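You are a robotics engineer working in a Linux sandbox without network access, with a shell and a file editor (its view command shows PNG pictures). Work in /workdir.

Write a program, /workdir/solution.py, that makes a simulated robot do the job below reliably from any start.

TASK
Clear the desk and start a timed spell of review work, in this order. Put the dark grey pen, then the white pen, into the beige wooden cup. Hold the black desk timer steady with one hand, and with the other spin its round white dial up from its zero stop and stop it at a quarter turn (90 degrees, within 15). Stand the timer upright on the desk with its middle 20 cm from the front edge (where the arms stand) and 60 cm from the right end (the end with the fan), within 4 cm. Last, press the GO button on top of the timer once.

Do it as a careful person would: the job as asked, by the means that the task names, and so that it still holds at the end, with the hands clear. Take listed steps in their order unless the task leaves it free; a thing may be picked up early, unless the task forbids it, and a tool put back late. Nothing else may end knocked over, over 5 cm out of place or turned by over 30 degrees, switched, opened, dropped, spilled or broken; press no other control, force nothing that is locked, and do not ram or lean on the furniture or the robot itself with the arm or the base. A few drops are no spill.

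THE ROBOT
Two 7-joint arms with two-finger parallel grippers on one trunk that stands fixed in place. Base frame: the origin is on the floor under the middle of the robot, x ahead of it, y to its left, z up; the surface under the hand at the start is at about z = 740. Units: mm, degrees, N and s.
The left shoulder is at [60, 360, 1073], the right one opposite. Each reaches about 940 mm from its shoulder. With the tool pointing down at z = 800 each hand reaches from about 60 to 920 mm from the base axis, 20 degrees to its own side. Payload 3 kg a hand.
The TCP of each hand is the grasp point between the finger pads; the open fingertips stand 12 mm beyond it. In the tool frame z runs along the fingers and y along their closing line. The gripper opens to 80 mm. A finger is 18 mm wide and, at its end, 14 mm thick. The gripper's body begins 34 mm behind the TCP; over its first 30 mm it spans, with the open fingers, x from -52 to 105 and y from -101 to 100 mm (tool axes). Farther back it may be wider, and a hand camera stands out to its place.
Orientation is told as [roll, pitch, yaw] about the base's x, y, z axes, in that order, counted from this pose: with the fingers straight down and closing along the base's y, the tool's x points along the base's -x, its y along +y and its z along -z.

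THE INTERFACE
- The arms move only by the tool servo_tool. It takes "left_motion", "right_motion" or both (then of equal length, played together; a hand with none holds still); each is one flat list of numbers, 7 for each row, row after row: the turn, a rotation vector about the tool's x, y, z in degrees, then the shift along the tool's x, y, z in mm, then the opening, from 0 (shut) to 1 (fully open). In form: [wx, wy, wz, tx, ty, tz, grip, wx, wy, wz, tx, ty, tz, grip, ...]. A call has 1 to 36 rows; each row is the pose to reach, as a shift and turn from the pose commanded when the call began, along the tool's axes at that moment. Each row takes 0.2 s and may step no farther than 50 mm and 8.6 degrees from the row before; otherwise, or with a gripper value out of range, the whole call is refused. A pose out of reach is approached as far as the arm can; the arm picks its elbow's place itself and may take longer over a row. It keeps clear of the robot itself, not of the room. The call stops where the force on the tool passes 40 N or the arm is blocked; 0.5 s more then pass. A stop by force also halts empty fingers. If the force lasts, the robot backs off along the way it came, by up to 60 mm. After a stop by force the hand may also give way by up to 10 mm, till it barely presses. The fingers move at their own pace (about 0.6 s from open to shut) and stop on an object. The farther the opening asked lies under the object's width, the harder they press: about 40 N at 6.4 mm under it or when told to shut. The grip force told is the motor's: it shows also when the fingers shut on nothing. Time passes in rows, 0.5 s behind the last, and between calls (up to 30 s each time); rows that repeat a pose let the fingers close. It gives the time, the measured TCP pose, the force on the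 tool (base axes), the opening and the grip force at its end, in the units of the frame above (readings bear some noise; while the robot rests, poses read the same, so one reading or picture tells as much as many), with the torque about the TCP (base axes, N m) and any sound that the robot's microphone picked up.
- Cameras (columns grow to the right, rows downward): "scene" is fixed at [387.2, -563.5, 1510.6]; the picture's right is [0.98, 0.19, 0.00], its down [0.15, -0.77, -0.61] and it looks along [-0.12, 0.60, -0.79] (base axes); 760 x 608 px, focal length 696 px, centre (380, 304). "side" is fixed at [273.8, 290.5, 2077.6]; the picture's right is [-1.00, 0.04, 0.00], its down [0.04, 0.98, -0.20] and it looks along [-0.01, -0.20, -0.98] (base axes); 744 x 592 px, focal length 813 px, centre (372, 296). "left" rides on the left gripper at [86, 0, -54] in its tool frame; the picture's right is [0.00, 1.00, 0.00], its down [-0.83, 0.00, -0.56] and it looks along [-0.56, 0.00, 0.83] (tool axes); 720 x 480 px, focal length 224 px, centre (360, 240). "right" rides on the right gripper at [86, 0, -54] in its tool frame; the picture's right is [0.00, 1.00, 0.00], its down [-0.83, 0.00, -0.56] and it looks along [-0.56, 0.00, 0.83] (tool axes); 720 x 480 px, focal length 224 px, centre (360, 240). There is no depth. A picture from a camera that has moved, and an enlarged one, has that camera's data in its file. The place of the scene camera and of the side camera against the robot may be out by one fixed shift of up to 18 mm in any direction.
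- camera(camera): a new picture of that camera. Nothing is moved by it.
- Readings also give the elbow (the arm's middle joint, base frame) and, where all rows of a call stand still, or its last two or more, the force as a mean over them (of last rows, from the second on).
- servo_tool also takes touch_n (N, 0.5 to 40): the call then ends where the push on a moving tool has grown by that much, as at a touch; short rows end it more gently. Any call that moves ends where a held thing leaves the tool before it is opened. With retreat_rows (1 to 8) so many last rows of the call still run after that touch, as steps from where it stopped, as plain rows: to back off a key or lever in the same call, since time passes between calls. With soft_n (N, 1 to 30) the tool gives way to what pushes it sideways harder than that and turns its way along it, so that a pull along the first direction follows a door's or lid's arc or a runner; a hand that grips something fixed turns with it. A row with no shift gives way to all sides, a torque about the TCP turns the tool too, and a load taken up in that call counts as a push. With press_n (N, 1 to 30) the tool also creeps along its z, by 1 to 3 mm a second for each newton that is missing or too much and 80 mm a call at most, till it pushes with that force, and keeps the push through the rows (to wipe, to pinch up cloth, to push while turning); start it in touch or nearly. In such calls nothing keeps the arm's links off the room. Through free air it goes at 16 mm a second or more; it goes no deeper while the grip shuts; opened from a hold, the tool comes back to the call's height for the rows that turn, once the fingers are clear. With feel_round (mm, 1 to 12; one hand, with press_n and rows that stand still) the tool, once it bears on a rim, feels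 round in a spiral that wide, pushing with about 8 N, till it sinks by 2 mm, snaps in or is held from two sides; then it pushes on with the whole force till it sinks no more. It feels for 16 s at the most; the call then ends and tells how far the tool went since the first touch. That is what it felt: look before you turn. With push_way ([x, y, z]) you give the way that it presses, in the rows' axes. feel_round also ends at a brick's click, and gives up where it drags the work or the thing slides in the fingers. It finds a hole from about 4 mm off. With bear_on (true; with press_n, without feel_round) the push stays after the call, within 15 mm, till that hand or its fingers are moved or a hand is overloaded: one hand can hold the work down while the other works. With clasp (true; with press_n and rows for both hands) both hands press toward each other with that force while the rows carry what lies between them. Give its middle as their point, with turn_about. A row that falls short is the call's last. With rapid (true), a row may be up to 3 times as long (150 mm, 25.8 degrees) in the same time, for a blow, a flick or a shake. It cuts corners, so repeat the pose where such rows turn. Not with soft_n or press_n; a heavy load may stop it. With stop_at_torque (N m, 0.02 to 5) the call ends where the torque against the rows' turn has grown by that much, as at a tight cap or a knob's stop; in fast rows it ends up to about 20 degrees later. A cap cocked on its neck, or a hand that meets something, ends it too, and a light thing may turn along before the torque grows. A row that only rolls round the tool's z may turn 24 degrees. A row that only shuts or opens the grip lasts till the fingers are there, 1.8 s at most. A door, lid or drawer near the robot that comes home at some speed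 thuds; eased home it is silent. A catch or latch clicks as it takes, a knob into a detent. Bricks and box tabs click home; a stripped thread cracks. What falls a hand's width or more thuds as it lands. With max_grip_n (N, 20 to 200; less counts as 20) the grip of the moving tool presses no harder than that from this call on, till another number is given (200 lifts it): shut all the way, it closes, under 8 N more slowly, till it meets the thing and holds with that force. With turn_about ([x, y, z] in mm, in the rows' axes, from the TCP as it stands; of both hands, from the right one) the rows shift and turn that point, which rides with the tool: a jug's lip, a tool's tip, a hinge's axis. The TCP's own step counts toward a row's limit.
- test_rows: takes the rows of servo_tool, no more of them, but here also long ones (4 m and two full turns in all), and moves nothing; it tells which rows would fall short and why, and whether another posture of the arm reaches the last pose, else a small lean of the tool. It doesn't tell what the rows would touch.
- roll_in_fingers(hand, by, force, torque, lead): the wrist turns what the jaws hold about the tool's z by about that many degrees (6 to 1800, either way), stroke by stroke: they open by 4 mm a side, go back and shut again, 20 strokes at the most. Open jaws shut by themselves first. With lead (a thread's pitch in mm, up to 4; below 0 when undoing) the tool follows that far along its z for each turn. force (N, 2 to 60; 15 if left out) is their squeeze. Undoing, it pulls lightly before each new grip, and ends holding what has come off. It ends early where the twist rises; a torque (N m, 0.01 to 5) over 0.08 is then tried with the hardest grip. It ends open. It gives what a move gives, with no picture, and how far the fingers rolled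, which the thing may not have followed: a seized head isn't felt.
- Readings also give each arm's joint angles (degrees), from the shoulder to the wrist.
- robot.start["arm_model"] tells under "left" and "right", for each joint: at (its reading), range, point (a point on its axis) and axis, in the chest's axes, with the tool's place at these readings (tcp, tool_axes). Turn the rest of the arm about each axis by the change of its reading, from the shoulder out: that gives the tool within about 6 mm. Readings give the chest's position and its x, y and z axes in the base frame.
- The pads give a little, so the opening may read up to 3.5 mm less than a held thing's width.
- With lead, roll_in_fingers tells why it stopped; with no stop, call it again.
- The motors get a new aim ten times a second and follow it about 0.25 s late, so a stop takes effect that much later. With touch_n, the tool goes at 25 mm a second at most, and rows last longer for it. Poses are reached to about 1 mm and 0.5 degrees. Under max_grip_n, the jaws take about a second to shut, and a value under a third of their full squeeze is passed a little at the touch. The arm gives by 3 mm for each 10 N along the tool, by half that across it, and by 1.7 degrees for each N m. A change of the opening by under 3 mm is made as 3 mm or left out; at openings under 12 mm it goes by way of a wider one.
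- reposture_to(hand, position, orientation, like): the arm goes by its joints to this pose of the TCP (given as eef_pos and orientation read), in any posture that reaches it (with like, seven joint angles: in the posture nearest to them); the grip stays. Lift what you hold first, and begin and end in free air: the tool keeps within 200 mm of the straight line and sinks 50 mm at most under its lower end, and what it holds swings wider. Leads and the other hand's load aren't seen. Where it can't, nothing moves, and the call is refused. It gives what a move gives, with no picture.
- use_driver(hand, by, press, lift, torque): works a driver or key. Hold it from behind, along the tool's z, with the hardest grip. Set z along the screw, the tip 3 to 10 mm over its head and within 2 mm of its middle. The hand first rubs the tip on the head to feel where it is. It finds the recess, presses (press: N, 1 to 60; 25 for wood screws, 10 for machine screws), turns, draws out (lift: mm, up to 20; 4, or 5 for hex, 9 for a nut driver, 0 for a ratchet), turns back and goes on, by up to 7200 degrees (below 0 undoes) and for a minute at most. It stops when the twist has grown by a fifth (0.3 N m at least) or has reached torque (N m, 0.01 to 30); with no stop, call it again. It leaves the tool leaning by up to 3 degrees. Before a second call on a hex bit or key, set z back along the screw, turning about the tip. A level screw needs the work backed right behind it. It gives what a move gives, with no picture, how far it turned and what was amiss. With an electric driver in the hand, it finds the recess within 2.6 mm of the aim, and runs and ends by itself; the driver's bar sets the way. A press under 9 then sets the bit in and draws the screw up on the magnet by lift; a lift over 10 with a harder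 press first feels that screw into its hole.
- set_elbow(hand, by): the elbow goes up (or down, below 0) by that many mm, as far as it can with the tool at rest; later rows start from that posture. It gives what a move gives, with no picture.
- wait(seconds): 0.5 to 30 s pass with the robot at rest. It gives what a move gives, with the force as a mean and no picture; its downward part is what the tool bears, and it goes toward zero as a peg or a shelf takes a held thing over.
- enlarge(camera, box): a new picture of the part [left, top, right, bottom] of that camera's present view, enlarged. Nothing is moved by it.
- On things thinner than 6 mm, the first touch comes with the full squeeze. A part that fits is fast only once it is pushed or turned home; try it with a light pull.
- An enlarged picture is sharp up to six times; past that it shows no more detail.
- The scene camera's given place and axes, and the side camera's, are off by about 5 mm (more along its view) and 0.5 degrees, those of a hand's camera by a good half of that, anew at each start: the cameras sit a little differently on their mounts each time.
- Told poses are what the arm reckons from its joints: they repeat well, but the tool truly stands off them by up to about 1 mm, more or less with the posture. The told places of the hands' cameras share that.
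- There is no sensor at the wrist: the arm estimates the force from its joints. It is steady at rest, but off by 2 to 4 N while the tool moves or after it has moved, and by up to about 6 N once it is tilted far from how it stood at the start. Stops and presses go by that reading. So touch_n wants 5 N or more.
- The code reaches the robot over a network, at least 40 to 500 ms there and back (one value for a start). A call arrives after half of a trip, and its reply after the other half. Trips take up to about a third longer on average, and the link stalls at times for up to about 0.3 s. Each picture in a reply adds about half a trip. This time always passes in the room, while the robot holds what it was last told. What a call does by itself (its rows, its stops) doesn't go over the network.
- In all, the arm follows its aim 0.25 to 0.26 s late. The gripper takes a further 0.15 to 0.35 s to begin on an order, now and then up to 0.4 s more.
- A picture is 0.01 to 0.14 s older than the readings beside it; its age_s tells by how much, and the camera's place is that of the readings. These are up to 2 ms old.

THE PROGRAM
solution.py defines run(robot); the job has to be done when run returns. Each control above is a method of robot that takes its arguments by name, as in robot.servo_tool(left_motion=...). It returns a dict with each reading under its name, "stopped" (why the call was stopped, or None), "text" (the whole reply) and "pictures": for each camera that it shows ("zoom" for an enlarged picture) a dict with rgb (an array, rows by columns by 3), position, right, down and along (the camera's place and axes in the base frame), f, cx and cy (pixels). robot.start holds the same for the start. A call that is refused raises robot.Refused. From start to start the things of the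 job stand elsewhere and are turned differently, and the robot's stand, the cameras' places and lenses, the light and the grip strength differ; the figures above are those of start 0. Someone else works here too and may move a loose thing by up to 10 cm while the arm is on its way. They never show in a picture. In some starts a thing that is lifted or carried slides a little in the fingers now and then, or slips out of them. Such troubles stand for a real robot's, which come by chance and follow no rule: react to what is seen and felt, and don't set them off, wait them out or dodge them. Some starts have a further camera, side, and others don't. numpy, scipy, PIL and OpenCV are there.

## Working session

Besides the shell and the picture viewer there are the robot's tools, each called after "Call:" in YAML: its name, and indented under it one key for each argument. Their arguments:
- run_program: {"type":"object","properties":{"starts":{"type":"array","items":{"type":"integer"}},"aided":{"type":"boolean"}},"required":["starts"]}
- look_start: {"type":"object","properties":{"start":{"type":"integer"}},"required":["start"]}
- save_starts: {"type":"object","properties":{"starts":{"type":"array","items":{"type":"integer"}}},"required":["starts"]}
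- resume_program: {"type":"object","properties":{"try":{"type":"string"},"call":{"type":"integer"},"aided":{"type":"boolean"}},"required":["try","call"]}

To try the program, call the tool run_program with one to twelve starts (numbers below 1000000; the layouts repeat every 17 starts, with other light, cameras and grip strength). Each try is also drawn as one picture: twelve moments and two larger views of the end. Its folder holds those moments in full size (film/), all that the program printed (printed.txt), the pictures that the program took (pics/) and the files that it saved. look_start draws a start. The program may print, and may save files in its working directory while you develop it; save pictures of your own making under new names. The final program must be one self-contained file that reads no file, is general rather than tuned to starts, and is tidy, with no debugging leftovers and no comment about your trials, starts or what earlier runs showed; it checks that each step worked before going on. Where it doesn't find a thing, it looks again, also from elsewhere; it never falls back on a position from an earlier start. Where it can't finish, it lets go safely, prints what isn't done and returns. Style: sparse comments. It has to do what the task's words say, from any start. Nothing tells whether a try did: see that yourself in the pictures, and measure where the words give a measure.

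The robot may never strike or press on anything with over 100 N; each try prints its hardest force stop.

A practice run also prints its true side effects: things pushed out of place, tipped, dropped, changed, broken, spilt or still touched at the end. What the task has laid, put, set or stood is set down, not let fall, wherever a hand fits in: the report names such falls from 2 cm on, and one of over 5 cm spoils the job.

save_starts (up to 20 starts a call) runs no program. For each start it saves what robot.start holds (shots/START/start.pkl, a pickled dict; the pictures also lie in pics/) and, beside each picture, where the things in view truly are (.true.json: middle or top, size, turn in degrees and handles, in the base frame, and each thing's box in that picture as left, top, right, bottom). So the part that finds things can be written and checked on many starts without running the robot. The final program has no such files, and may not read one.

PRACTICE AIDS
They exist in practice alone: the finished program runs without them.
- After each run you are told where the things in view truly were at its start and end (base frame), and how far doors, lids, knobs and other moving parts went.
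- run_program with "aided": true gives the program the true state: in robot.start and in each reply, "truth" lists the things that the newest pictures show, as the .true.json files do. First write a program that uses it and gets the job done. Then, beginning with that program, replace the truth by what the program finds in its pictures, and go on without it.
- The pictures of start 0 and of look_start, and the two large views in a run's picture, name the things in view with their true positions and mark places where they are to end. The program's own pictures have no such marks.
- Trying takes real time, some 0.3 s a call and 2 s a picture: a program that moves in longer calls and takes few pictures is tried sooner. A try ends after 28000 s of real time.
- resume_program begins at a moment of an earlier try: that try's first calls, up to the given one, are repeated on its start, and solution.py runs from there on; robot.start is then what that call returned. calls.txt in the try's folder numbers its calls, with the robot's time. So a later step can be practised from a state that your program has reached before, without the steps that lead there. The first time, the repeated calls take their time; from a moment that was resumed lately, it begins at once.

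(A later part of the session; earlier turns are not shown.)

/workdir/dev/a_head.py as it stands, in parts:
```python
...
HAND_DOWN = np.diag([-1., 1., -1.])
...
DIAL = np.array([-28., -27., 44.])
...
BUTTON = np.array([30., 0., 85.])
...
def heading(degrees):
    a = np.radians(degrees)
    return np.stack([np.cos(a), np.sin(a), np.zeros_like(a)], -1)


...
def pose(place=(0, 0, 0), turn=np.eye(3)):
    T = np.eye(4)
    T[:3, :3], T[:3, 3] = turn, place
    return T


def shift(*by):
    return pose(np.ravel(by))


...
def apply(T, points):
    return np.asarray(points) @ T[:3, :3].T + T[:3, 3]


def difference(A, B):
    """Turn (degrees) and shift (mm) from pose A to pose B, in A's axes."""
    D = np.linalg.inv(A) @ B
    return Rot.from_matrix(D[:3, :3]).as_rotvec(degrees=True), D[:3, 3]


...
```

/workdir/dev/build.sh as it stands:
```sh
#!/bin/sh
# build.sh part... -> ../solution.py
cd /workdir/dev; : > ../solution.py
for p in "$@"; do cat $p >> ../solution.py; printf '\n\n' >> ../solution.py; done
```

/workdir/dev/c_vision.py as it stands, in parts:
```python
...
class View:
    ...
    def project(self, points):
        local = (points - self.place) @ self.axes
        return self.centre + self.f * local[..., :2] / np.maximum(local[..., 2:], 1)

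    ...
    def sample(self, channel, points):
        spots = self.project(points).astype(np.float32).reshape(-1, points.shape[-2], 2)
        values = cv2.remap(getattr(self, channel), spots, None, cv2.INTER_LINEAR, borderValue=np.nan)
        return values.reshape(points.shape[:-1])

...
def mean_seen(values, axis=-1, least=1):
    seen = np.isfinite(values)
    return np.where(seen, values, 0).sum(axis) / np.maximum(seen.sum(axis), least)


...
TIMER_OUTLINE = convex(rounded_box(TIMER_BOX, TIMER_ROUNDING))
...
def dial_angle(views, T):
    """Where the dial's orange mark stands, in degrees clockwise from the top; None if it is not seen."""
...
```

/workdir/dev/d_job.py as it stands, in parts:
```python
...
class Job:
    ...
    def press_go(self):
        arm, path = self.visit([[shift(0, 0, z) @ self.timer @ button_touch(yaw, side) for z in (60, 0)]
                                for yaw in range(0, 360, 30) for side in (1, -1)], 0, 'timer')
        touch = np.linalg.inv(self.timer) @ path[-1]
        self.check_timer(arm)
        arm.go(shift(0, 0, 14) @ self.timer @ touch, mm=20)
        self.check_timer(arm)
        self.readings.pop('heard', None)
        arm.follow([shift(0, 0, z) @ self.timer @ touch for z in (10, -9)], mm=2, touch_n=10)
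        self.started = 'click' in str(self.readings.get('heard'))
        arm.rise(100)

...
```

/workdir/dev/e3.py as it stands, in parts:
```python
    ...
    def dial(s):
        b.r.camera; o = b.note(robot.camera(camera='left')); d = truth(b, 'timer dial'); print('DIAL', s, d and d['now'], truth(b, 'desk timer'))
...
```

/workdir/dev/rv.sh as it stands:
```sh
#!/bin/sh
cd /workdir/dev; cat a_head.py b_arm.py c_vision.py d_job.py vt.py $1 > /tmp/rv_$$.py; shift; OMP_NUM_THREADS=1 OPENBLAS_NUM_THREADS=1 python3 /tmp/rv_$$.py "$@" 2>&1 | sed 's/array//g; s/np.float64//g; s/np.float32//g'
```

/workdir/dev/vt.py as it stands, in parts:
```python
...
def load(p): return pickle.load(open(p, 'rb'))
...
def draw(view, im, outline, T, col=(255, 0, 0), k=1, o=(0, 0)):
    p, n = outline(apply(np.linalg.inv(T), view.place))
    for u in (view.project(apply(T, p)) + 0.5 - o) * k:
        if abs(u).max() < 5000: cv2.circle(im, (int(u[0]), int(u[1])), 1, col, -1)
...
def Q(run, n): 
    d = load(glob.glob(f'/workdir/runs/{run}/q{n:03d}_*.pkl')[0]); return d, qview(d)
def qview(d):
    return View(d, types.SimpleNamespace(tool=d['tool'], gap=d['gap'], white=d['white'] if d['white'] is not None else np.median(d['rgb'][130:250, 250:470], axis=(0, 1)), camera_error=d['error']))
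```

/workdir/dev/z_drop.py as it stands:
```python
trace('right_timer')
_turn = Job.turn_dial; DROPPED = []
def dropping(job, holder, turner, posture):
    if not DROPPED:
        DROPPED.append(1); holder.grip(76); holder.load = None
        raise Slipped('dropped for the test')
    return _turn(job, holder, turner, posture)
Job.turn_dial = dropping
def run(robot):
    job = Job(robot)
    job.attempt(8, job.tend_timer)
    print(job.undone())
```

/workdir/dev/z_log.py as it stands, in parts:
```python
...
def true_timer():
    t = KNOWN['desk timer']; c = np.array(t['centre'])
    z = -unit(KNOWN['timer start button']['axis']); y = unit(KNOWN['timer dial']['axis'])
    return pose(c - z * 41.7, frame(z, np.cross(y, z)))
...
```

```bash
cd /workdir; tail -14 runs/027_start5/log.txt | cut -c1-200; for r in 019_start4 020_start4 022_start106 023_start106; do echo == $r; head -c 1500 runs/$r/printed.txt; done; ls -t dev/*.py | head -30 | tr '\n' ' '; ls runs/027_start5 runs/027_start5/pics | tail -30 | tr '\n' ' '
```

```text
136.3 q35 dial_angle 91.5 89.2
136.3 > press_go
138.7 q36 fit_timer 0.65 [0.3 0.4] [ 0.   0.  -0.3 -2.5 -0.5 -0.3]
140.4 q37 fit_timer 0.55 [0.6 0.2] [ 0.   0.  -0.5 -3.  -0.1 -0.3]
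140.4 HEARD click 10
143.7 SHORT press_go right stopped in row 12 (right hand): the force on the touch 10 mm 2 left 8.5 [1.3 0.  1.6] [ 28.  30.  12. 111. -14.  61. -49.]
145.3 > tend_timer
152.3 q39 find_timer 0.75 [486.8 -47.2 740. ] 70 up 1.0 [ 0.   0.  -0.2  1.   2.7 -0.3]
152.3 q39 find_cup 0.58 [ 443.9 -279.7] [-2.1  1.3]
152.3 q40 fit_lying_pen 135.0 0.58 [545.  256.1] 109 [ 3.5  0.9  0.  -0.4]
152.3 q40 fit_lying_pen 122.0 0.35 [534.8 246.9] -71 [-157.   210.8    0.    67.6]
152.3 q41 fit_lying_pen 135.0 0.00 [380.   33.9] -140 
152.3 q41 fit_lying_pen 122.0 0.92 [383.   33.4] -139 [-0.1 -3.1  0.  -0.2]
152.3 q41 find_clutter 275
== 019_start4
None [-0.7, -1.6, 0.7] [0.5, -0.2, 0.1] [530.7, -57.9, 799.6] [340.4, -720.2, 1141.2]
== 020_start4
stopped in row 7 (left hand): the force on the tool passed its limit at 40 N (the readings are from after the stop); the commanded pose is now the measured one [-0.5, 0.0, -1.1] [-0.6, -0.6, 0.3] [406.9, 348.3, 755.1] [342.1, -720.0, 1138.1]
== 022_start106
26.9 765 7.2 [29.2 -0.1 29.9] [750.0, 758.0] 
27.9 776 0.3 [18.   0.7 46.9] [740.0, 749.0] 
28.6 777 0.0 [17.8  0.8 48. ] [740.0, 749.0] stopped in row 1 (left hand): the held thing left the tool; 
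29.7 786 0.0 [12.9  0.1 56.2] [740.0, 749.0] 
30.7 796 0.0 [ 7.8  0.8 65.1] [740.0, 749.0] 
31.8 806 0.0 [ 2.8  0.4 73.4] [740.0, 749.0] 
32.8 816 0.0 [-2.3  0.8 82.4] [740.0, 749.0] 
33.8 826 0.0 [-7.2  0.6 90.9] [740.0, 749.0] 
34.9 837 0.0 [-12.8   0.8  99.8] [740.0, 749.0] 
35.9 847 0.0 [-16.7   0.3 109.2] [740.0, 749.0] 
37.0 857 0.0 [-22.1   0.4 117.5] [740.0, 749.0] 
38.0 867 0.0 [-27.2  -0.  126.1] [740.0, 749.0] 
== 023_start106
[0.3, -0.2, -84.0] [402.5, 389.5, 765.4]
35.1 763 7.2 [ 0.5 -0.2  8.7] [750.0, 759.0] 
36.1 773 7.8 [ 0.2 -0.5  8.2] [760.0, 769.0] 
37.2 783 7.2 [ 0.4 -0.3  8.7] [770.0, 779.0] 
38.2 792 7.2 [0.4 0.6 8.5] [780.0, 788.0] 
39.3 803 7.2 [ 0.2 -0.1  8.3] [790.0, 799.0] 
40.4 813 7.2 [-0.2  0.   9.2] [800.0, 809.0] 
dev/v34.py dev/d_job.py dev/e10.py dev/z_drop.py dev/e9.py dev/names.py dev/a_head.py dev/c_vision.py dev/b_arm.py dev/e8.py dev/old_d_job4.py dev/old_c_vision2.py dev/old_b_arm2.py dev/e7.py dev/v33.py dev/v32.py dev/v31.py dev/v30.py dev/v29.py dev/v28.py dev/v27.py dev/v26.py dev/z_log.py dev/v25.py dev/v24.py dev/old_d_job3.py dev/v23.py dev/z_force.py dev/v22.py dev/v21.py 080_left.json 080_left.png 083_left.json 083_left.png 089_left.json 089_left.png 090_right.json 090_right.png 091_zoom.json 091_zoom.png 092_zoom.json 092_zoom.png 093_zoom.json 093_zoom.png 098_right.json 098_right.png 099_zoom.json 099_zoom.png 101_right.json 101_right.png 103_right.json 103_right.png 110_left.json 110_left.png 111_right.json 111_right.png 112_zoom.json 112_zoom.png 113_zoom.json 113_zoom.png 
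```

```bash
cd /workdir; python3 - <<'EOF'
import pickle,glob
d=pickle.load(open(sorted(glob.glob('runs/027_start5/q*check_timer*'))[-1],'rb'))
print(d['truth']['timer start button']); print(d['truth']['desk timer']); print(d['truth']['timer dial'])
EOF
grep -h 'SHORT press_go' runs/02*/log.txt | sed 's/stopped in row.*touch//' | cut -c1-90 | head -30
```

```text
{'name': 'timer start button', 'centre': [499.0, -21.0, 823.0], 'handles': [[499.0, -21.0, 825.0]], 'moves': 'slides', 'axis': [0.0, 0.0, -1.0], 'now': -0.0, 'shut_open': [0.0, 2.0]}
{'name': 'desk timer', 'centre': [489.0, -49.0, 782.0], 'size': [125.0, 45.0, 83.0], 'yaw': 70.0, 'tilt': 0, 'foot_top_z': [740.0, 823.0]}
{'name': 'timer dial', 'centre': [505.0, -85.0, 784.0], 'handles': [[515.0, -89.0, 784.0]], 'moves': 'turns', 'axis': [-0.94, 0.34, 0.0], 'pivot': [501.0, -83.0, 784.0], 'now': 89.2, 'shut_open': [0.0, 300.0]}
272.4 SHORT press_go right  10 mm 2 left 7.8 [ 1.9 -0.2  0.6] [ 43.  30.  -5. 110.  -5.  6
227.4 SHORT press_go right  10 mm 2 left 7.7 [-1.7  0.   0.3] [ 31.  30.   8. 111. -12.  6
407.4 SHORT press_go right  10 mm 2 left 8.7 [ 1.8 -0.5  4.5] [ 30.  30.   9. 110. -13.  6
263.1 SHORT press_go right  10 mm 2 left 7.7 [-2.3  1.5  2.8] [ 38.  24.   3. 120.  -9.  5
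317.4 SHORT press_go right  10 mm 2 left 7.9 [0.2 1.7 0. ] [ 22.  25.  10. 122.  27.  39. 
258.3 SHORT press_go right  10 mm 2 left 7.7 [-0.5  0.   1.4] [ 20.  29.  12. 114.  11.  5
261.2 SHORT press_go right  10 mm 2 left 8.1 [-0.7  0.1  2.1] [ 23.  26.  17. 118.  -4.  5
281.1 SHORT press_go right  10 mm 2 left 7.1 [0.  1.3 2. ] [ 33.  35.   8. 102.  -5.  64. 
265.4 SHORT press_go right  10 mm 2 left 7.8 [0.  0.3 1.2] [ 33.  31.   4. 114.  36.  26. 
265.4 SHORT press_go right  10 mm 2 left 8.0 [ 2.2 -1.1  0.6] [ 36.  29.   6. 112.  -1.  6
240.4 SHORT press_go right  10 mm 2 left 7.8 [ 1.6 -1.3  2.1] [ 35.  29.   8. 112.  -2.  6
325.1 SHORT press_go right  10 mm 2 left 7.9 [1.2 1.3 2. ] [  5.  27.  24. 120.   7.  49. 
143.7 SHORT press_go right  10 mm 2 left 8.5 [1.3 0.  1.6] [ 28.  30.  12. 111. -14.  61. 
```

```bash
cd /workdir; cat > dev/v35.py <<'EOF'
from PIL import Image
fs=sorted(glob.glob('/workdir/runs/027_start5/q03[4-7]*')); print(fs)
ims=[]
d=load(fs[-1]); v=qview(d); T=true_timer(d['truth'])
u=v.project(apply(T,BUTTON[None]))[0].astype(int)
im=d['rgb'][max(0,u[1]-80):u[1]+80,u[0]-120:u[0]+120]
ims.append(cv2.resize(im,(720,480),interpolation=cv2.INTER_CUBIC))
ims.append(load(fs[1])['rgb'])
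Image.fromarray(np.hstack(ims)).save('/workdir/v/btn.png')
EOF
sh dev/rv.sh v35.py; grep -n 'touch_n' runs/027_start5/calls.txt | tail -1 | cut -c1-300; tail -9 runs/027_start5/calls.txt | cut -c1-120
```

```text
['/workdir/runs/027_start5/q034_check_timer.pkl', '/workdir/runs/027_start5/q035_look_at_dial.pkl', '/workdir/runs/027_start5/q036_check_timer.pkl', '/workdir/runs/027_start5/q037_check_timer.pkl']
82 140.5 s camera
83 143.7 s servo_tool
84 145.3 s servo_tool
85 148.9 s servo_tool
86 152.3 s servo_tool
87 152.4 s camera
88 152.6 s camera
89 154.7 s enlarge
90 155.2 s enlarge
```

View /workdir/v/btn.png

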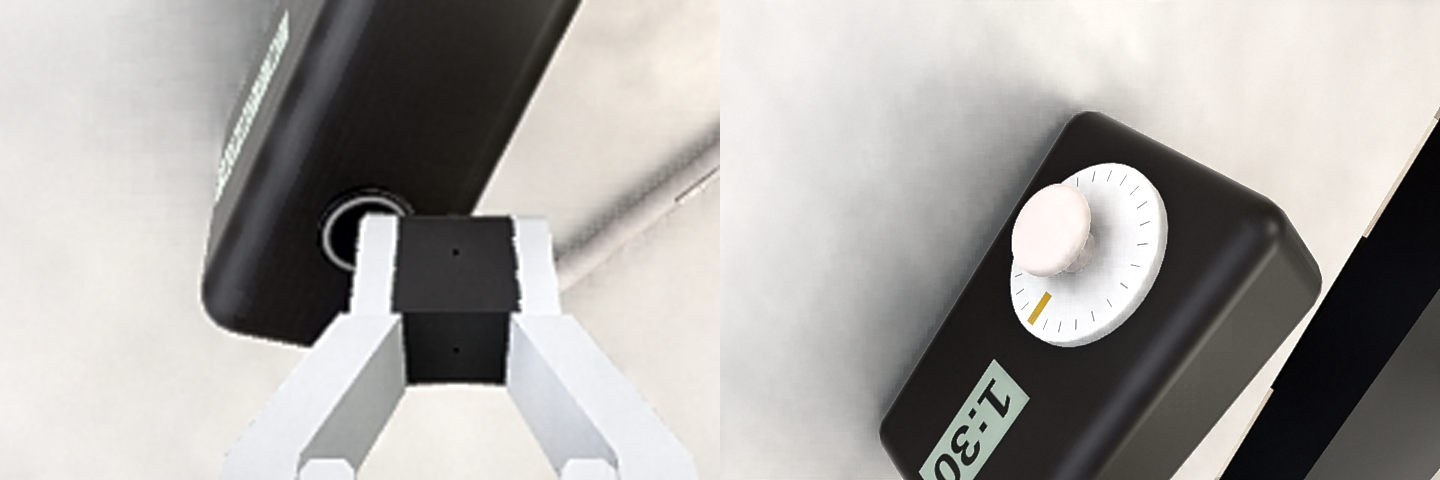

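```bash
cd /workdir/dev; cat > t8.py <<'EOF'
np.set_printoptions(precision=1, suppress=True)
def run(robot):
    import pickle
    d = pickle.load(open('/workdir/runs/027_start5/q037_check_timer.pkl', 'rb')) if 0 else None
    r = dict(robot.start)
    def tool():
        return pose(r['right_eef_pos'], Rot.from_euler('xyz', r['right_orientation'], degrees=True).as_matrix() @ HAND_DOWN)
    def go(T, **k):
        rows = [*np.concatenate(difference(tool(), T)), 0.]
        o = robot.servo_tool(right_motion=[float(x) for x in rows] * 2, **k); r.update(o); return o
    T0 = tool()
    for dx, dy in ((0, 0), (3, 3), (-3, -3)):
        go(shift(dx, dy, 0) @ T0)
        for z in (12.5, 13.5, 14.5, 15.5, 16.5, 17.5, 19, 20.5):
            o = go(shift(dx, dy, -z) @ T0)
            t = [t for t in robot.camera(camera='right')['truth'] if 'button' in t['name']]
            print(dx, dy, z, round(T0[2, 3] - r['right_eef_pos'][2], 1), r['right_force'], t and t[0]['now'], o.get('heard'), o['stopped'])
        go(shift(dx, dy, 0) @ T0)
EOF
sh build.sh a_head.py t8.py
```

```text
(no output)
```

Call:
resume_program:
  try: "runs/027_start5"
  call: 82
  aided: true

```text
start 5: the program ran to its end; ended at 173 s after 54 calls; force stops 0; side effects: none; picture: runs/028_start5/film.png
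truly, at the start (base frame, mm): pen middle [547.0, 253.0, 744.0], turned 109.0 degrees; wooden pen cup middle [446.0, -281.0, 782.0], turned -171.0 degrees; pen middle [385.0, 31.0, 745.0], turned -139.0 degrees; desk timer middle [509.0, 81.0, 782.0], turned -43.0 degrees; timer dial middle [469.0, 79.0, 784.0], turned to 0.0 degrees (shut 0.0, open 300.0); desk front strip top [420.0, 250.0, 740.0], turned -90.0 degrees; timer start button middle [531.0, 61.0, 823.0], slid to -0.0 (shut 0.0, open 2.0); rubber stamp middle [670.0, -380.0, 779.0], turned -85.0 degrees; right arrow key middle [724.0, 260.0, 746.0], slid to -0.0 (shut 0.0, open 1.0); right shift key middle [743.0, 261.0, 747.0], slid to -0.0 (shut 0.0, open 1.0); up arrow key middle [741.0, 283.0, 747.0], slid to -0.0 (shut 0.0, open 1.0); note sheet middle [702.0, 369.0, 749.0], its own corners [[685.0, 261.0, 743.0], [803.0, 326.0, 752.0], [719.0, 477.0, 752.0], [602.0, 411.0, 741.0]], 100% lying open; enter key middle [762.0, 268.0, 748.0], slid to -0.0 (shut 0.0, open 1.0); quote key middle [759.0, 294.0, 748.0], slid to -0.0 (shut 0.0, open 1.0); highlighter middle [855.0, -140.0, 749.0], turned -75.0 degrees; booklet middle [693.0, 382.0, 747.0], its own corners [[689.0, 256.0, 743.0], [696.0, 260.0, 745.0], [584.0, 438.0, 740.0], [578.0, 434.0, 740.0]], 52% lying open
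truly, at the end (base frame, mm): pen middle [547.0, 253.0, 744.0], turned 109.0 degrees; wooden pen cup middle [446.0, -281.0, 782.0], turned -171.0 degrees; pen middle [385.0, 31.0, 745.0], turned -139.0 degrees; desk timer middle [483.0, -54.0, 782.0], turned 70.0 degrees; timer dial middle [500.0, -90.0, 784.0], turned to 89.2 degrees (shut 0.0, open 300.0); desk front strip top [420.0, 250.0, 740.0], turned -90.0 degrees; timer start button middle [493.0, -26.0, 823.0], slid to -0.0 (shut 0.0, open 2.0); computer mouse middle [775.0, 156.0, 758.0], turned -77.0 degrees; right mouse button middle [810.0, 139.0, 763.0], slid to -0.0 (shut 0.0, open 1.0); left mouse button middle [805.0, 160.0, 771.0], slid to -0.0 (shut 0.0, open 1.0); scroll wheel middle [813.0, 148.0, 762.0], turned to 0.0 degrees (shut 0.0, open 360.0); right arrow key middle [724.0, 260.0, 746.0], slid to -0.0 (shut 0.0, open 1.0); highlighter middle [855.0, -140.0, 749.0], turned -75.0 degrees; rubber stamp middle [670.0, -380.0, 779.0], turned -85.0 degrees; right shift key middle [743.0, 261.0, 747.0], slid to -0.0 (shut 0.0, open 1.0); up arrow key middle [741.0, 283.0, 747.0], slid to -0.0 (shut 0.0, open 1.0)
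truly, parts that move: timer dial turns from 0 (shut) to 300 (open) degrees: 0 at the start, 0 to 89.2 on the way, 89.2 at the end; timer start button slides from 0 (shut) to 2 (open) mm: -0 at the start, -0 to 1.5 on the way, -0 at the end; right arrow key slides from 0 (shut) to 1 (open) mm: -0 at the start, -0 to -0 on the way, -0 at the end; right shift key slides from 0 (shut) to 1 (open) mm: -0 at the start, -0 to -0 on the way, -0 at the end; up arrow key slides from 0 (shut) to 1 (open) mm: -0 at the start, -0 to -0 on the way, -0 at the end; enter key slides from 0 (shut) to 1 (open) mm: -0 at the start, -0 to -0 on the way, -0 at the end; quote key slides from 0 (shut) to 1 (open) mm: -0 at the start, -0 to -0 on the way, -0 at the end; hash key slides from 0 (shut) to 1 (open) mm: -0 at the start, -0 to -0 on the way, -0 at the end
0 0 12.5 13.2 [0.3, -1.1, 0.1] -0.0 None None
0 0 13.5 13.1 [0.4, -0.8, 0.1] -0.0 None None
0 0 14.5 14.2 [0.3, -1.3, 0.9] 0.1 None None
0 0 15.5 15.2 [0.3, -1.5, 1.2] 0.9 click None
0 0 16.5 15.8 [-0.1, 0.1, 3.8] 1.4 None None
0 0 17.5 15.9 [-1.3, -0.9, 7.4] 1.4 None None
0 0 19 16.0 [-2.0, -1.6, 14.6] 1.5 None None
0 0 20.5 16.3 [-2.1, -3.3, 22.7] 1.5 None None
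3 3 12.5 12.9 [-0.8, -0.5, 2.3] -0.0 None None
3 3 13.5 13.7 [0.4, -0.8, 1.4] -0.0 None None
3 3 14.5 14.1 [0.4, -0.3, 1.9] -0.0 None None
3 3 15.5 14.8 [0.8, -1.8, 1.3] 0.7 click None
3 3 16.5 15.8 [0.1, -0.2, 3.5] 1.4 None None
3 3 17.5 15.9 [-1.2, -0.7, 8.0] 1.4 None None
3 3 19 16.0 [-2.3, -2.6, 14.5] 1.5 None None
3 3 20.5 16.1 [-2.0, -3.2, 22.8] 1.5 None None
-3 -3 12.5 12.0 [2.4, -0.9, -0.6] -0.0 None None
-3 -3 13.5 13.0 [2.0, -1.0, -0.6] -0.0 None None
-3 -3 14.5 14.7 [1.6, -0.8, 1.2] 0.6 click None
-3 -3 15.5 15.2 [1.8, -0.9, 1.9] 1.1 None None
-3 -3 16.5 15.7 [0.7, -1.4, 3.6] 1.4 None None
-3 -3 17.5 15.7 [0.9, -2.8, 6.8] 1.4 None None
-3 -3 19 16.0 [2.0, -3.3, 13.3] 1.5 None None
-3 -3 20.5 16.1 [-1.6, -3.8, 22.5] 1.5 None None
```

```bash
cd /workdir/dev; sed -i 's/for z in (10, -9)\], mm=2, touch_n=10/for z in (10, -9)], mm=1.2, touch_n=10/' d_job.py; grep -n 'touch_n=10' d_job.py; sh build.sh a_head.py b_arm.py c_vision.py d_job.py z_log.py z_drop.py
```

```text
633:        arm.follow([shift(0, 0, z) @ self.timer @ touch for z in (10, -9)], mm=1.2, touch_n=10)
```

Call:
run_program:
  starts: [3,8,12,14]
  aided: true

```text
start 3: the program ran to its end; ended at 182 s after 117 calls; force stops 0; side effects: none; picture: runs/029_start3/film.png
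truly, at the start (base frame, mm): pen middle [364.0, 432.0, 744.0], turned 96.0 degrees; wooden pen cup middle [517.0, -235.0, 782.0], turned -148.0 degrees; pen middle [333.0, -154.0, 745.0], turned -123.0 degrees; desk timer middle [476.0, 54.0, 782.0], turned 67.0 degrees; timer dial middle [491.0, 17.0, 784.0], turned to 0.0 degrees (shut 0.0, open 300.0); timer start button middle [488.0, 82.0, 823.0], slid to -0.0 (shut 0.0, open 2.0); right arrow key middle [724.0, 260.0, 746.0], slid to -0.0 (shut 0.0, open 1.0); rubber stamp middle [670.0, -380.0, 779.0], turned -85.0 degrees; right shift key middle [743.0, 261.0, 747.0], slid to -0.0 (shut 0.0, open 1.0); up arrow key middle [741.0, 283.0, 747.0], slid to -0.0 (shut 0.0, open 1.0); enter key middle [762.0, 268.0, 748.0], slid to -0.0 (shut 0.0, open 1.0); note sheet middle [702.0, 369.0, 749.0], its own corners [[685.0, 261.0, 743.0], [803.0, 326.0, 752.0], [719.0, 477.0, 752.0], [602.0, 411.0, 741.0]], 100% lying open; quote key middle [759.0, 294.0, 748.0], slid to -0.0 (shut 0.0, open 1.0); hash key middle [781.0, 263.0, 749.0], slid to -0.0 (shut 0.0, open 1.0); booklet middle [693.0, 382.0, 747.0], its own corners [[689.0, 256.0, 743.0], [696.0, 260.0, 745.0], [584.0, 438.0, 740.0], [578.0, 434.0, 740.0]], 52% lying open; right bracket key middle [779.0, 281.0, 749.0], slid to -0.0 (shut 0.0, open 1.0)
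truly, at the end (base frame, mm): pen middle [364.0, 432.0, 744.0], turned 96.0 degrees; wooden pen cup middle [517.0, -235.0, 782.0], turned -148.0 degrees; pen middle [333.0, -154.0, 745.0], turned -123.0 degrees; desk timer middle [490.0, -45.0, 782.0], turned 40.0 degrees; timer dial middle [487.0, -84.0, 784.0], turned to 81.4 degrees (shut 0.0, open 300.0); desk front strip top [420.0, 250.0, 740.0], turned -90.0 degrees; timer start button middle [513.0, -25.0, 823.0], slid to -0.0 (shut 0.0, open 2.0); rubber stamp middle [670.0, -380.0, 779.0], turned -85.0 degrees
truly, parts that move: timer dial turns from 0 (shut) to 300 (open) degrees: 0 at the start, 0 to 87.7 on the way, 81.4 at the end; timer start button slides from 0 (shut) to 2 (open) mm: -0 at the start, -0 to 1.3 on the way, -0 at the end; right arrow key slides from 0 (shut) to 1 (open) mm: -0 at the start, -0 to -0 on the way, -0 at the end; right shift key slides from 0 (shut) to 1 (open) mm: -0 at the start, -0 to -0 on the way, -0 at the end; up arrow key slides from 0 (shut) to 1 (open) mm: -0 at the start, -0 to -0 on the way, -0 at the end; enter key slides from 0 (shut) to 1 (open) mm: -0 at the start, -0 to -0 on the way, -0 at the end; quote key slides from 0 (shut) to 1 (open) mm: -0 at the start, -0 to -0 on the way, -0 at the end; hash key slides from 0 (shut) to 1 (open) mm: -0 at the start, -0 to -0 on the way, -0 at the end
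Setback: dropped for the test.
['the dark grey pen into the cup', 'the white pen into the cup']

start 8: the program ran to its end; ended at 187 s after 87 calls; force stops 0; side effects: none; picture: runs/029_start8/film.png
truly, at the start (base frame, mm): pen middle [418.0, 339.0, 744.0], turned -170.0 degrees; wooden pen cup middle [429.0, -288.0, 782.0], turned -165.0 degrees; pen middle [349.0, 25.0, 745.0], turned 100.0 degrees; desk timer middle [375.0, -127.0, 782.0], turned 80.0 degrees; timer dial middle [398.0, -159.0, 784.0], turned to 0.0 degrees (shut 0.0, open 300.0); desk front strip top [370.0, 250.0, 740.0], turned -90.0 degrees; timer start button middle [380.0, -97.0, 823.0], slid to -0.0 (shut 0.0, open 2.0); rubber stamp middle [620.0, -380.0, 779.0], turned -85.0 degrees; index card middle [590.0, -540.0, 740.0], turned -6.0 degrees
truly, at the end (base frame, mm): pen middle [418.0, 339.0, 744.0], turned -170.0 degrees; wooden pen cup middle [429.0, -288.0, 782.0], turned -165.0 degrees; pen middle [349.0, 25.0, 745.0], turned 100.0 degrees; desk timer middle [441.0, -48.0, 782.0], turned 40.0 degrees; timer dial middle [437.0, -88.0, 784.0], turned to 92.0 degrees (shut 0.0, open 300.0); desk front strip top [370.0, 250.0, 740.0], turned -90.0 degrees; timer start button middle [464.0, -29.0, 823.0], slid to -0.0 (shut 0.0, open 2.0); rubber stamp middle [620.0, -380.0, 779.0], turned -85.0 degrees
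truly, parts that move: timer dial turns from 0 (shut) to 300 (open) degrees: 0 at the start, 0 to 92 on the way, 92 at the end; timer start button slides from 0 (shut) to 2 (open) mm: -0 at the start, -0 to 1.4 on the way, -0 at the end; right mouse button slides from 0 (shut) to 1 (open) mm: -0 at the start, -0 to -0 on the way, -0 at the end; right arrow key slides from 0 (shut) to 1 (open) mm: -0 at the start, -0 to -0 on the way, -0 at the end; down arrow key slides from 0 (shut) to 1 (open) mm: -0 at the start, -0 to -0 on the way, -0 at the end; right shift key slides from 0 (shut) to 1 (open) mm: -0 at the start, -0 to -0 on the way, -0 at the end; up arrow key slides from 0 (shut) to 1 (open) mm: -0 at the start, -0 to -0 on the way, -0 at the end; left mouse button slides from 0 (shut) to 1 (open) mm: -0 at the start, -0 to -0 on the way, -0 at the end
Setback: dropped for the test.
['the dark grey pen into the cup', 'the white pen into the cup']

start 12: the program ran to its end; ended at 169 s after 116 calls; force stops 0; side effects: timer tipped; picture: runs/029_start12/film.png
truly, at the start (base frame, mm): pen middle [413.0, 458.0, 744.0], turned -176.0 degrees; wooden pen cup middle [522.0, -168.0, 782.0], turned 90.0 degrees; pen middle [324.0, -32.0, 745.0], turned -68.0 degrees; desk timer middle [487.0, 207.0, 782.0], turned 54.0 degrees; timer dial middle [493.0, 168.0, 784.0], turned to 0.0 degrees (shut 0.0, open 300.0); desk front strip top [420.0, 300.0, 740.0], turned -90.0 degrees; timer start button middle [505.0, 231.0, 823.0], slid to -0.0 (shut 0.0, open 2.0); rubber stamp middle [670.0, -330.0, 779.0], turned -85.0 degrees; highlighter middle [855.0, -90.0, 749.0], turned -75.0 degrees; ink pad middle [804.0, -330.0, 746.0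], turned -90.0 degrees; ink pad lid middle [879.0, -330.0, 754.0], turned to 175.0 degrees (shut 0.0, open 175.0)
truly, at the end (base frame, mm): pen middle [413.0, 458.0, 744.0], turned -176.0 degrees; wooden pen cup middle [522.0, -168.0, 782.0], turned 90.0 degrees; pen middle [324.0, -32.0, 745.0], turned -68.0 degrees; desk timer middle [521.0, 92.0, 762.0], turned 73.0 degrees; timer dial middle [510.0, 66.0, 791.0], turned to 29.9 degrees (shut 0.0, open 300.0); desk front strip top [420.0, 300.0, 740.0], turned -90.0 degrees; timer start button middle [490.0, 132.0, 762.0], slid to -0.0 (shut 0.0, open 2.0); rubber stamp middle [670.0, -330.0, 779.0], turned -85.0 degrees
truly, parts that move: timer dial turns from 0 (shut) to 300 (open) degrees: 0 at the start, 0 to 29.9 on the way, 29.9 at the end; timer start button slides from 0 (shut) to 2 (open) mm: -0 at the start, -0 to -0 on the way, -0 at the end; ink pad lid turns from 0 (shut) to 175 (open) degrees: 175 at the start, 175 to 175 on the way, 175 at the end; right arrow key slides from 0 (shut) to 1 (open) mm: -0 at the start, -0 to -0 on the way, -0 at the end; right shift key slides from 0 (shut) to 1 (open) mm: -0 at the start, -0 to -0 on the way, -0 at the end; enter key slides from 0 (shut) to 1 (open) mm: -0 at the start, -0 to -0 on the way, -0 at the end; hash key slides from 0 (shut) to 1 (open) mm: -0 at the start, -0 to -0 on the way, -0 at the end; left mouse button slides from 0 (shut) to 1 (open) mm: -0 at the start, -0 to -0 on the way, -0 at the end
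Setback: dropped for the test.
Setback: the dial is not seen.
Setback: the dial is not seen.
Setback: it slipped out of the fingers.
Setback: no hand gets there.
Setback: no hand gets there.
Setback: the timer or the cup is not seen.
Setback: no hand gets there.
['the dark grey pen into the cup', 'the white pen into the cup', 'the dial to a quarter turn', 'the timer to its place', 'the press on GO']

start 14: the program ran to its end; ended at 212 s after 93 calls; force stops 0; side effects: none; picture: runs/029_start14/film.png
truly, at the start (base frame, mm): pen middle [460.0, 408.0, 744.0], turned 172.0 degrees; wooden pen cup middle [281.0, -118.0, 782.0], turned -47.0 degrees; pen middle [376.0, 4.0, 745.0], turned -28.0 degrees; desk timer middle [439.0, 232.0, 782.0], turned -64.0 degrees; timer dial middle [401.0, 245.0, 784.0], turned to 0.0 degrees (shut 0.0, open 300.0); desk front strip top [370.0, 300.0, 740.0], turned -90.0 degrees; timer start button middle [452.0, 205.0, 823.0], slid to -0.0 (shut 0.0, open 2.0); right mouse button middle [760.0, 189.0, 763.0], slid to -0.0 (shut 0.0, open 1.0); left mouse button middle [755.0, 210.0, 771.0], slid to -0.0 (shut 0.0, open 1.0); computer mouse middle [725.0, 206.0, 758.0], turned -77.0 degrees; mug middle [849.0, 60.0, 778.0], turned -115.0 degrees; scroll wheel middle [763.0, 198.0, 762.0], turned to 0.0 degrees (shut 0.0, open 360.0); highlighter middle [805.0, -90.0, 749.0], turned -75.0 degrees; note sheet middle [652.0, 419.0, 749.0], its own corners [[635.0, 311.0, 743.0], [752.0, 376.0, 752.0], [669.0, 527.0, 752.0], [552.0, 461.0, 741.0]], 100% lying open; booklet middle [643.0, 432.0, 747.0], its own corners [[639.0, 306.0, 743.0], [646.0, 310.0, 745.0], [534.0, 488.0, 740.0], [528.0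, 484.0, 740.0]], 52% lying open; right arrow key middle [674.0, 310.0, 746.0], slid to -0.0 (shut 0.0, open 1.0)
truly, at the end (base frame, mm): pen middle [460.0, 408.0, 744.0], turned 172.0 degrees; wooden pen cup middle [281.0, -118.0, 782.0], turned -47.0 degrees; pen middle [376.0, 4.0, 745.0], turned -28.0 degrees; desk timer middle [439.0, 19.0, 782.0], turned -30.0 degrees; timer dial middle [401.0, 9.0, 784.0], turned to 89.6 degrees (shut 0.0, open 300.0); desk front strip top [370.0, 300.0, 740.0], turned -90.0 degrees; timer start button middle [465.0, 4.0, 823.0], slid to -0.0 (shut 0.0, open 2.0); rubber stamp middle [620.0, -330.0, 779.0], turned -85.0 degrees
truly, parts that move: timer dial turns from 0 (shut) to 300 (open) degrees: 0 at the start, 0 to 89.7 on the way, 89.6 at the end; timer start button slides from 0 (shut) to 2 (open) mm: -0 at the start, -0 to 1.2 on the way, -0 at the end; right mouse button slides from 0 (shut) to 1 (open) mm: -0 at the start, -0 to -0 on the way, -0 at the end; left mouse button slides from 0 (shut) to 1 (open) mm: -0 at the start, -0 to -0 on the way, -0 at the end; scroll wheel turns from 0 (shut) to 360 (open) degrees: 0 at the start, 0 to 0 on the way, 0 at the end; right arrow key slides from 0 (shut) to 1 (open) mm: -0 at the start, -0 to -0 on the way, -0 at the end; up arrow key slides from 0 (shut) to 1 (open) mm: -0 at the start, -0 to -0 on the way, -0 at the end; right shift key slides from 0 (shut) to 1 (open) mm: -0 at the start, -0 to -0 on the way, -0 at the end
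Setback: dropped for the test.
['the dark grey pen into the cup', 'the white pen into the cup']
```

```bash
cd /workdir; grep -v 'fit_lying\|find_cl\|find_cup' runs/029_start3/log.txt | sed 's/  */ /g' | cut -c1-130 | sed -n '14,70p'; echo; grep -v 'fit_lying\|find_cl\|find_cup\|let_go\|> tend' runs/029_start12/log.txt | sed 's/  */ /g' | cut -c1-130 | sed -n '12,60p'
```

```text
31.9 > let_go
38.0 > tend_timer
40.6 > reposture left 
48.0 q15 find_timer 0.62 [497.1 49.8 740. ] 44 up 1.0 [ 0. 0. -0.3 -1.5 1.2 -0.3]
48.0 > take_timer left 
61.2 q22 fit_timer 0.78 [0.4 0.3] [ 0. 0. 0. -1.8 0.9 -0.3]
62.9 q23 fit_timer 0.80 [0.4 0.2] [ 0. 0. -0.1 -2. 1.2 -0.3]
65.7 q24 fit_timer 0.78 [0.5 0.2] [ 0. 0. 0. -2. 1.7 -0.3]
67.6 q25 fit_held_timer 0.75 [1.8 1. ] [ 0.9 0.1 -0.1 -1.7 2.9 -0.5]
67.6 > carry left 
72.0 q26 fit_held_timer 0.69 [1.4 0.8] [ 0. 0.9 0.1 -3.1 0.6 0.3]
72.0 > turn_dial left right 
78.7 q27 fit_held_timer 0.67 [1.5 1.1] [ 0.7 0.6 0.4 -2. 1.9 0.3]
85.0 q29 fit_dial 0.52 [ 0.3 1.6 -0.6] [ 0.3 -0.2 -0.2 -0.5 2. -0.3]
85.0 q29 dial_angle 2.0 0.0
86.5 NEAR grip_knob 30
88.7 NEAR grip_knob 16
98.5 q30 fit_held_timer 0.65 [1.6 1.7] [ 1.7 0.7 0.1 -2.1 3. 0.3]
104.2 q32 fit_dial 0.47 [ 0.3 -0. 0.6] [ 0.3 -0.2 -0.2 -0.6 0.1 0.7]
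104.2 q32 dial_angle 96.0 87.6
105.8 NEAR grip_knob 32
108.0 NEAR grip_knob 15
114.0 q33 fit_held_timer 0.69 [1.8 1.7] [ 1. 1.3 0. -2.8 2. -0.3]
122.3 q35 fit_dial 0.45 [0.9 0.5 0.6] [ 0.3 -0.2 -0.2 -0. 0.7 0.7]
122.3 q35 dial_angle 88.0 81.4
128.4 > carry left 
132.1 q36 fit_held_timer 0.82 [1.3 0.4] [ 0.1 0.3 -0.4 -2.1 1.8 -0.4]
132.1 > set_down_timer left
135.8 SHORT set_down_timer left stopped in row 8 (left hand): the force on the t touch 6 mm 4 left 6.3 [0.3 0.2 0.5] [ 29. 35. 8. 
135.8 q37 fit_held_timer 0.74 [1.5 0.5] [ 0.2 0.1 -0.2 -2.1 1.6 -0.1]
139.9 > tend_timer
145.7 q39 find_timer 0.64 [488.3 -44.6 740. ] 40 up 1.0 [ 0. 0. -0.1 -1. 1.4 -0.3]
145.7 > look_at_dial
158.6 q46 fit_timer 0.81 [3. 0.3] [ 0. 0. 0.2 -2.2 -1.3 -0.3]
158.6 q47 fit_dial 0.82 [-0.5 0. 0.3] [ 0. 0. 0.2 -2.7 -1.3 0. ]
158.6 q47 dial_angle 83.5 81.4
158.6 > press_go
161.0 q48 fit_timer 0.67 [0.6 0.2] [ 0. 0. 0. -2.5 -1.8 -0.3]
162.7 q49 fit_timer 0.58 [0. 0.3] [ 0. 0. -0.3 -2.5 -1.8 -0.3]
162.7 HEARD click 10
167.2 SHORT press_go right stopped in row 19 (right hand): the force on the touch 10 mm 1.2 left 7.6 [ 1.7 -2.9 0.8] [ 32. 30. 7. 
168.8 > tend_timer
176.0 q51 find_timer 0.63 [488.5 -44.5 740. ] 40 up 1.0 [ 0. 0. 0. -0.8 1.3 -0.3]

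30.2 TROUBLE tend_timer dropped for the test [array([493.3, 150.9, 811.8]), array([ 339.5, -719.6, 1140.2])] [76.0, 79.9] [array([
42.0 q12 find_timer 0.73 [509.6 92. 762.5] 42 up -0.0 [-0. -0.1 -0. 0.3 -0.5 0.9]
42.0 > right_timer
54.4 q16 fit_timer 0.46 [7.1 1.3] [-0. -0.1 1.3 2.7 -7.2 0.9]
54.4 q17 fit_dial 0.35 [-2.2 -0. -0.4] [-0. -0.1 1.3 0.5 -7.2 0.5]
54.4 q17 dial_angle -0.5 0.0
54.4 TROUBLE right_timer the dial is not seen [array([ 338.2, 719.7, 1139.5]), array([424.6, 141.3, 860.4])] [79.9, 40.0] [array([
68.0 q19 find_timer 0.78 [509. 91.4 762.5] 42 up -0.0 [-0. -0.3 -0. -0.5 -0.5 0.9]
68.0 > right_timer
80.1 q23 fit_timer 0.47 [7.7 1. ] [-0. -0.3 1. 3.1 -7.2 0.9]
80.1 q24 fit_dial 0.34 [-1.5 0. -2.4] [-0. -0.3 1. 1.6 -7.3 -1.5]
80.1 q24 dial_angle -2.5 0.0
80.1 TROUBLE right_timer the dial is not seen [array([ 340. , 719.8, 1140.8]), array([426.7, 140.1, 858.5])] [79.9, 40.0] [array([
94.0 q26 find_timer 0.79 [509.6 91.4 762.5] 42 up -0.0 [-0. -0.1 -0. -0.1 -0.5 0.5]
94.0 > right_timer
106.2 q30 fit_timer 0.54 [4.4 2.7] [-0. -0.1 2.7 2.4 -4.2 0.5]
106.2 q31 fit_dial 0.47 [-2. 0. -2.4] [-0. -0.1 2.7 0.4 -4.3 -1.9]
106.2 q31 dial_angle 0.0 0.0
111.6 STOP servo_tool stopped in row 21 (right hand): the held thing left the tool; the comm None [array([517.7, 44.8, 806.5])]
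116.8 TROUBLE right_timer it slipped out of the fingers [array([ 340.7, 720.3, 1139.9]), array([517.7, 44.8, 806.5])] [79.9, 18.9]
131.0 q33 find_timer 0.76 [560.2 79.7 762.5] 73 up -0.0 [-0. -0. -0. -0.4 -0.5 0.6]
131.0 > right_timer
131.0 TROUBLE right_timer no hand gets there [array([ 430.1, 220.1, 1149.2]), array([ 419.7, -259.3, 1120.8])] [79.9, 79.6] [array
141.8 q37 find_timer 0.72 [559.6 79.6 762.5] 74 up -0.0 [-0. -0.3 -0. -0.7 -0.5 1.1]
141.8 > right_timer
141.8 TROUBLE right_timer no hand gets there [array([ 399.5, 349.5, 1160.1]), array([ 390.3, -420.1, 1160.8])] [79.9, 79.6] [array
152.6 q42 find_timer 0.35 [504.7 118.8 762.5] 164 up -0.0 [ -0. -90.5 -0. 21. -0.5 65. ]
152.6 TROUBLE tend_timer the timer or the cup is not seen [array([ 370.3, 270.5, 1130.5]), array([ 370.3, -350.2, 1129.4])] [79.9,
160.8 q44 find_timer 0.75 [559.7 79.7 762.5] 73 up -0.0 [-0. 0.2 -0. -0.6 -0.5 1.1]
160.8 > right_timer
160.8 TROUBLE right_timer no hand gets there [array([ 429.7, 219.8, 1149.7]), array([ 419.6, -260.1, 1120.5])] [79.9, 79.6] [array
```

```bash
cd /workdir; cat > dev/v36.py <<'EOF'
from PIL import Image
ims=[]
for run,n in (('029_start3',31),('029_start3',32),('029_start12',16),('029_start12',17)):
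    d,v=Q(run,n); T=true_timer(d['truth']); im=d['rgb'].copy()
    if n!=16:
        angles = np.arange(-30, 330, 0.5)
        spokes = DIAL + heading(angles)[:, None, [1, 2, 0]] * np.linspace(14.5, 20.5, 7)[:, None]
        o=mean_seen(v.sample('warmth', apply(T, spokes)))
        print(run,n,dial_angle([v],T),d['truth']['timer dial']['now'],[round(float(x),2) for x in o[200:280:4]])
        for u in v.project(apply(T,spokes[::60].reshape(-1,3))): cv2.circle(im,(int(u[0]),int(u[1])),1,(255,0,0),-1)
    else: draw(v,im,TIMER_OUTLINE,T)
    ims.append(im)
Image.fromarray(np.vstack([np.hstack(ims[:2]),np.hstack(ims[2:])])).save('/workdir/v/dial.png')
EOF
sh dev/rv.sh v36.py; grep -h dial_angle runs/0[12]*/log.txt | awk '$4!="None" && NF>4 {d=$4-$5; printf "%d ", d}' | tr ' ' '\n' | sort -n | uniq -c | tr '\n' ';'
```

```text
029_start3 31 None 87.6 [0.0, 0.0, 0.0, 0.0, 0.01, 0.01, 0.03, 0.05, 0.03, 0.05, 0.03, 0.01, 0.01, 0.01, 0.0, 0.01, 0.01, 0.01, 0.01, 0.01]
029_start3 32 94.0 87.6 [-0.02, -0.02, -0.02, -0.02, -0.03, -0.02, -0.02, -0.02, -0.02, 0.07, 0.64, 0.82, 0.77, 0.88, 0.52, 0.15, -0.01, -0.03, -0.03, -0.03]
029_start12 17 8.0 0.0 [0.01, 0.01, 0.01, 0.02, 0.02, 0.02, 0.02, 0.02, 0.02, 0.02, 0.02, 0.02, 0.02, 0.02, 0.02, 0.02, 0.02, 0.02, 0.02, 0.02]
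      1 -8;      3 -6;      2 -5;      2 -4;      1 -3;     14 -2;     13 -1;     26 0;     35 1;     31 2;      8 3;      2 4;      2 5;      1 6;      1 8;
```

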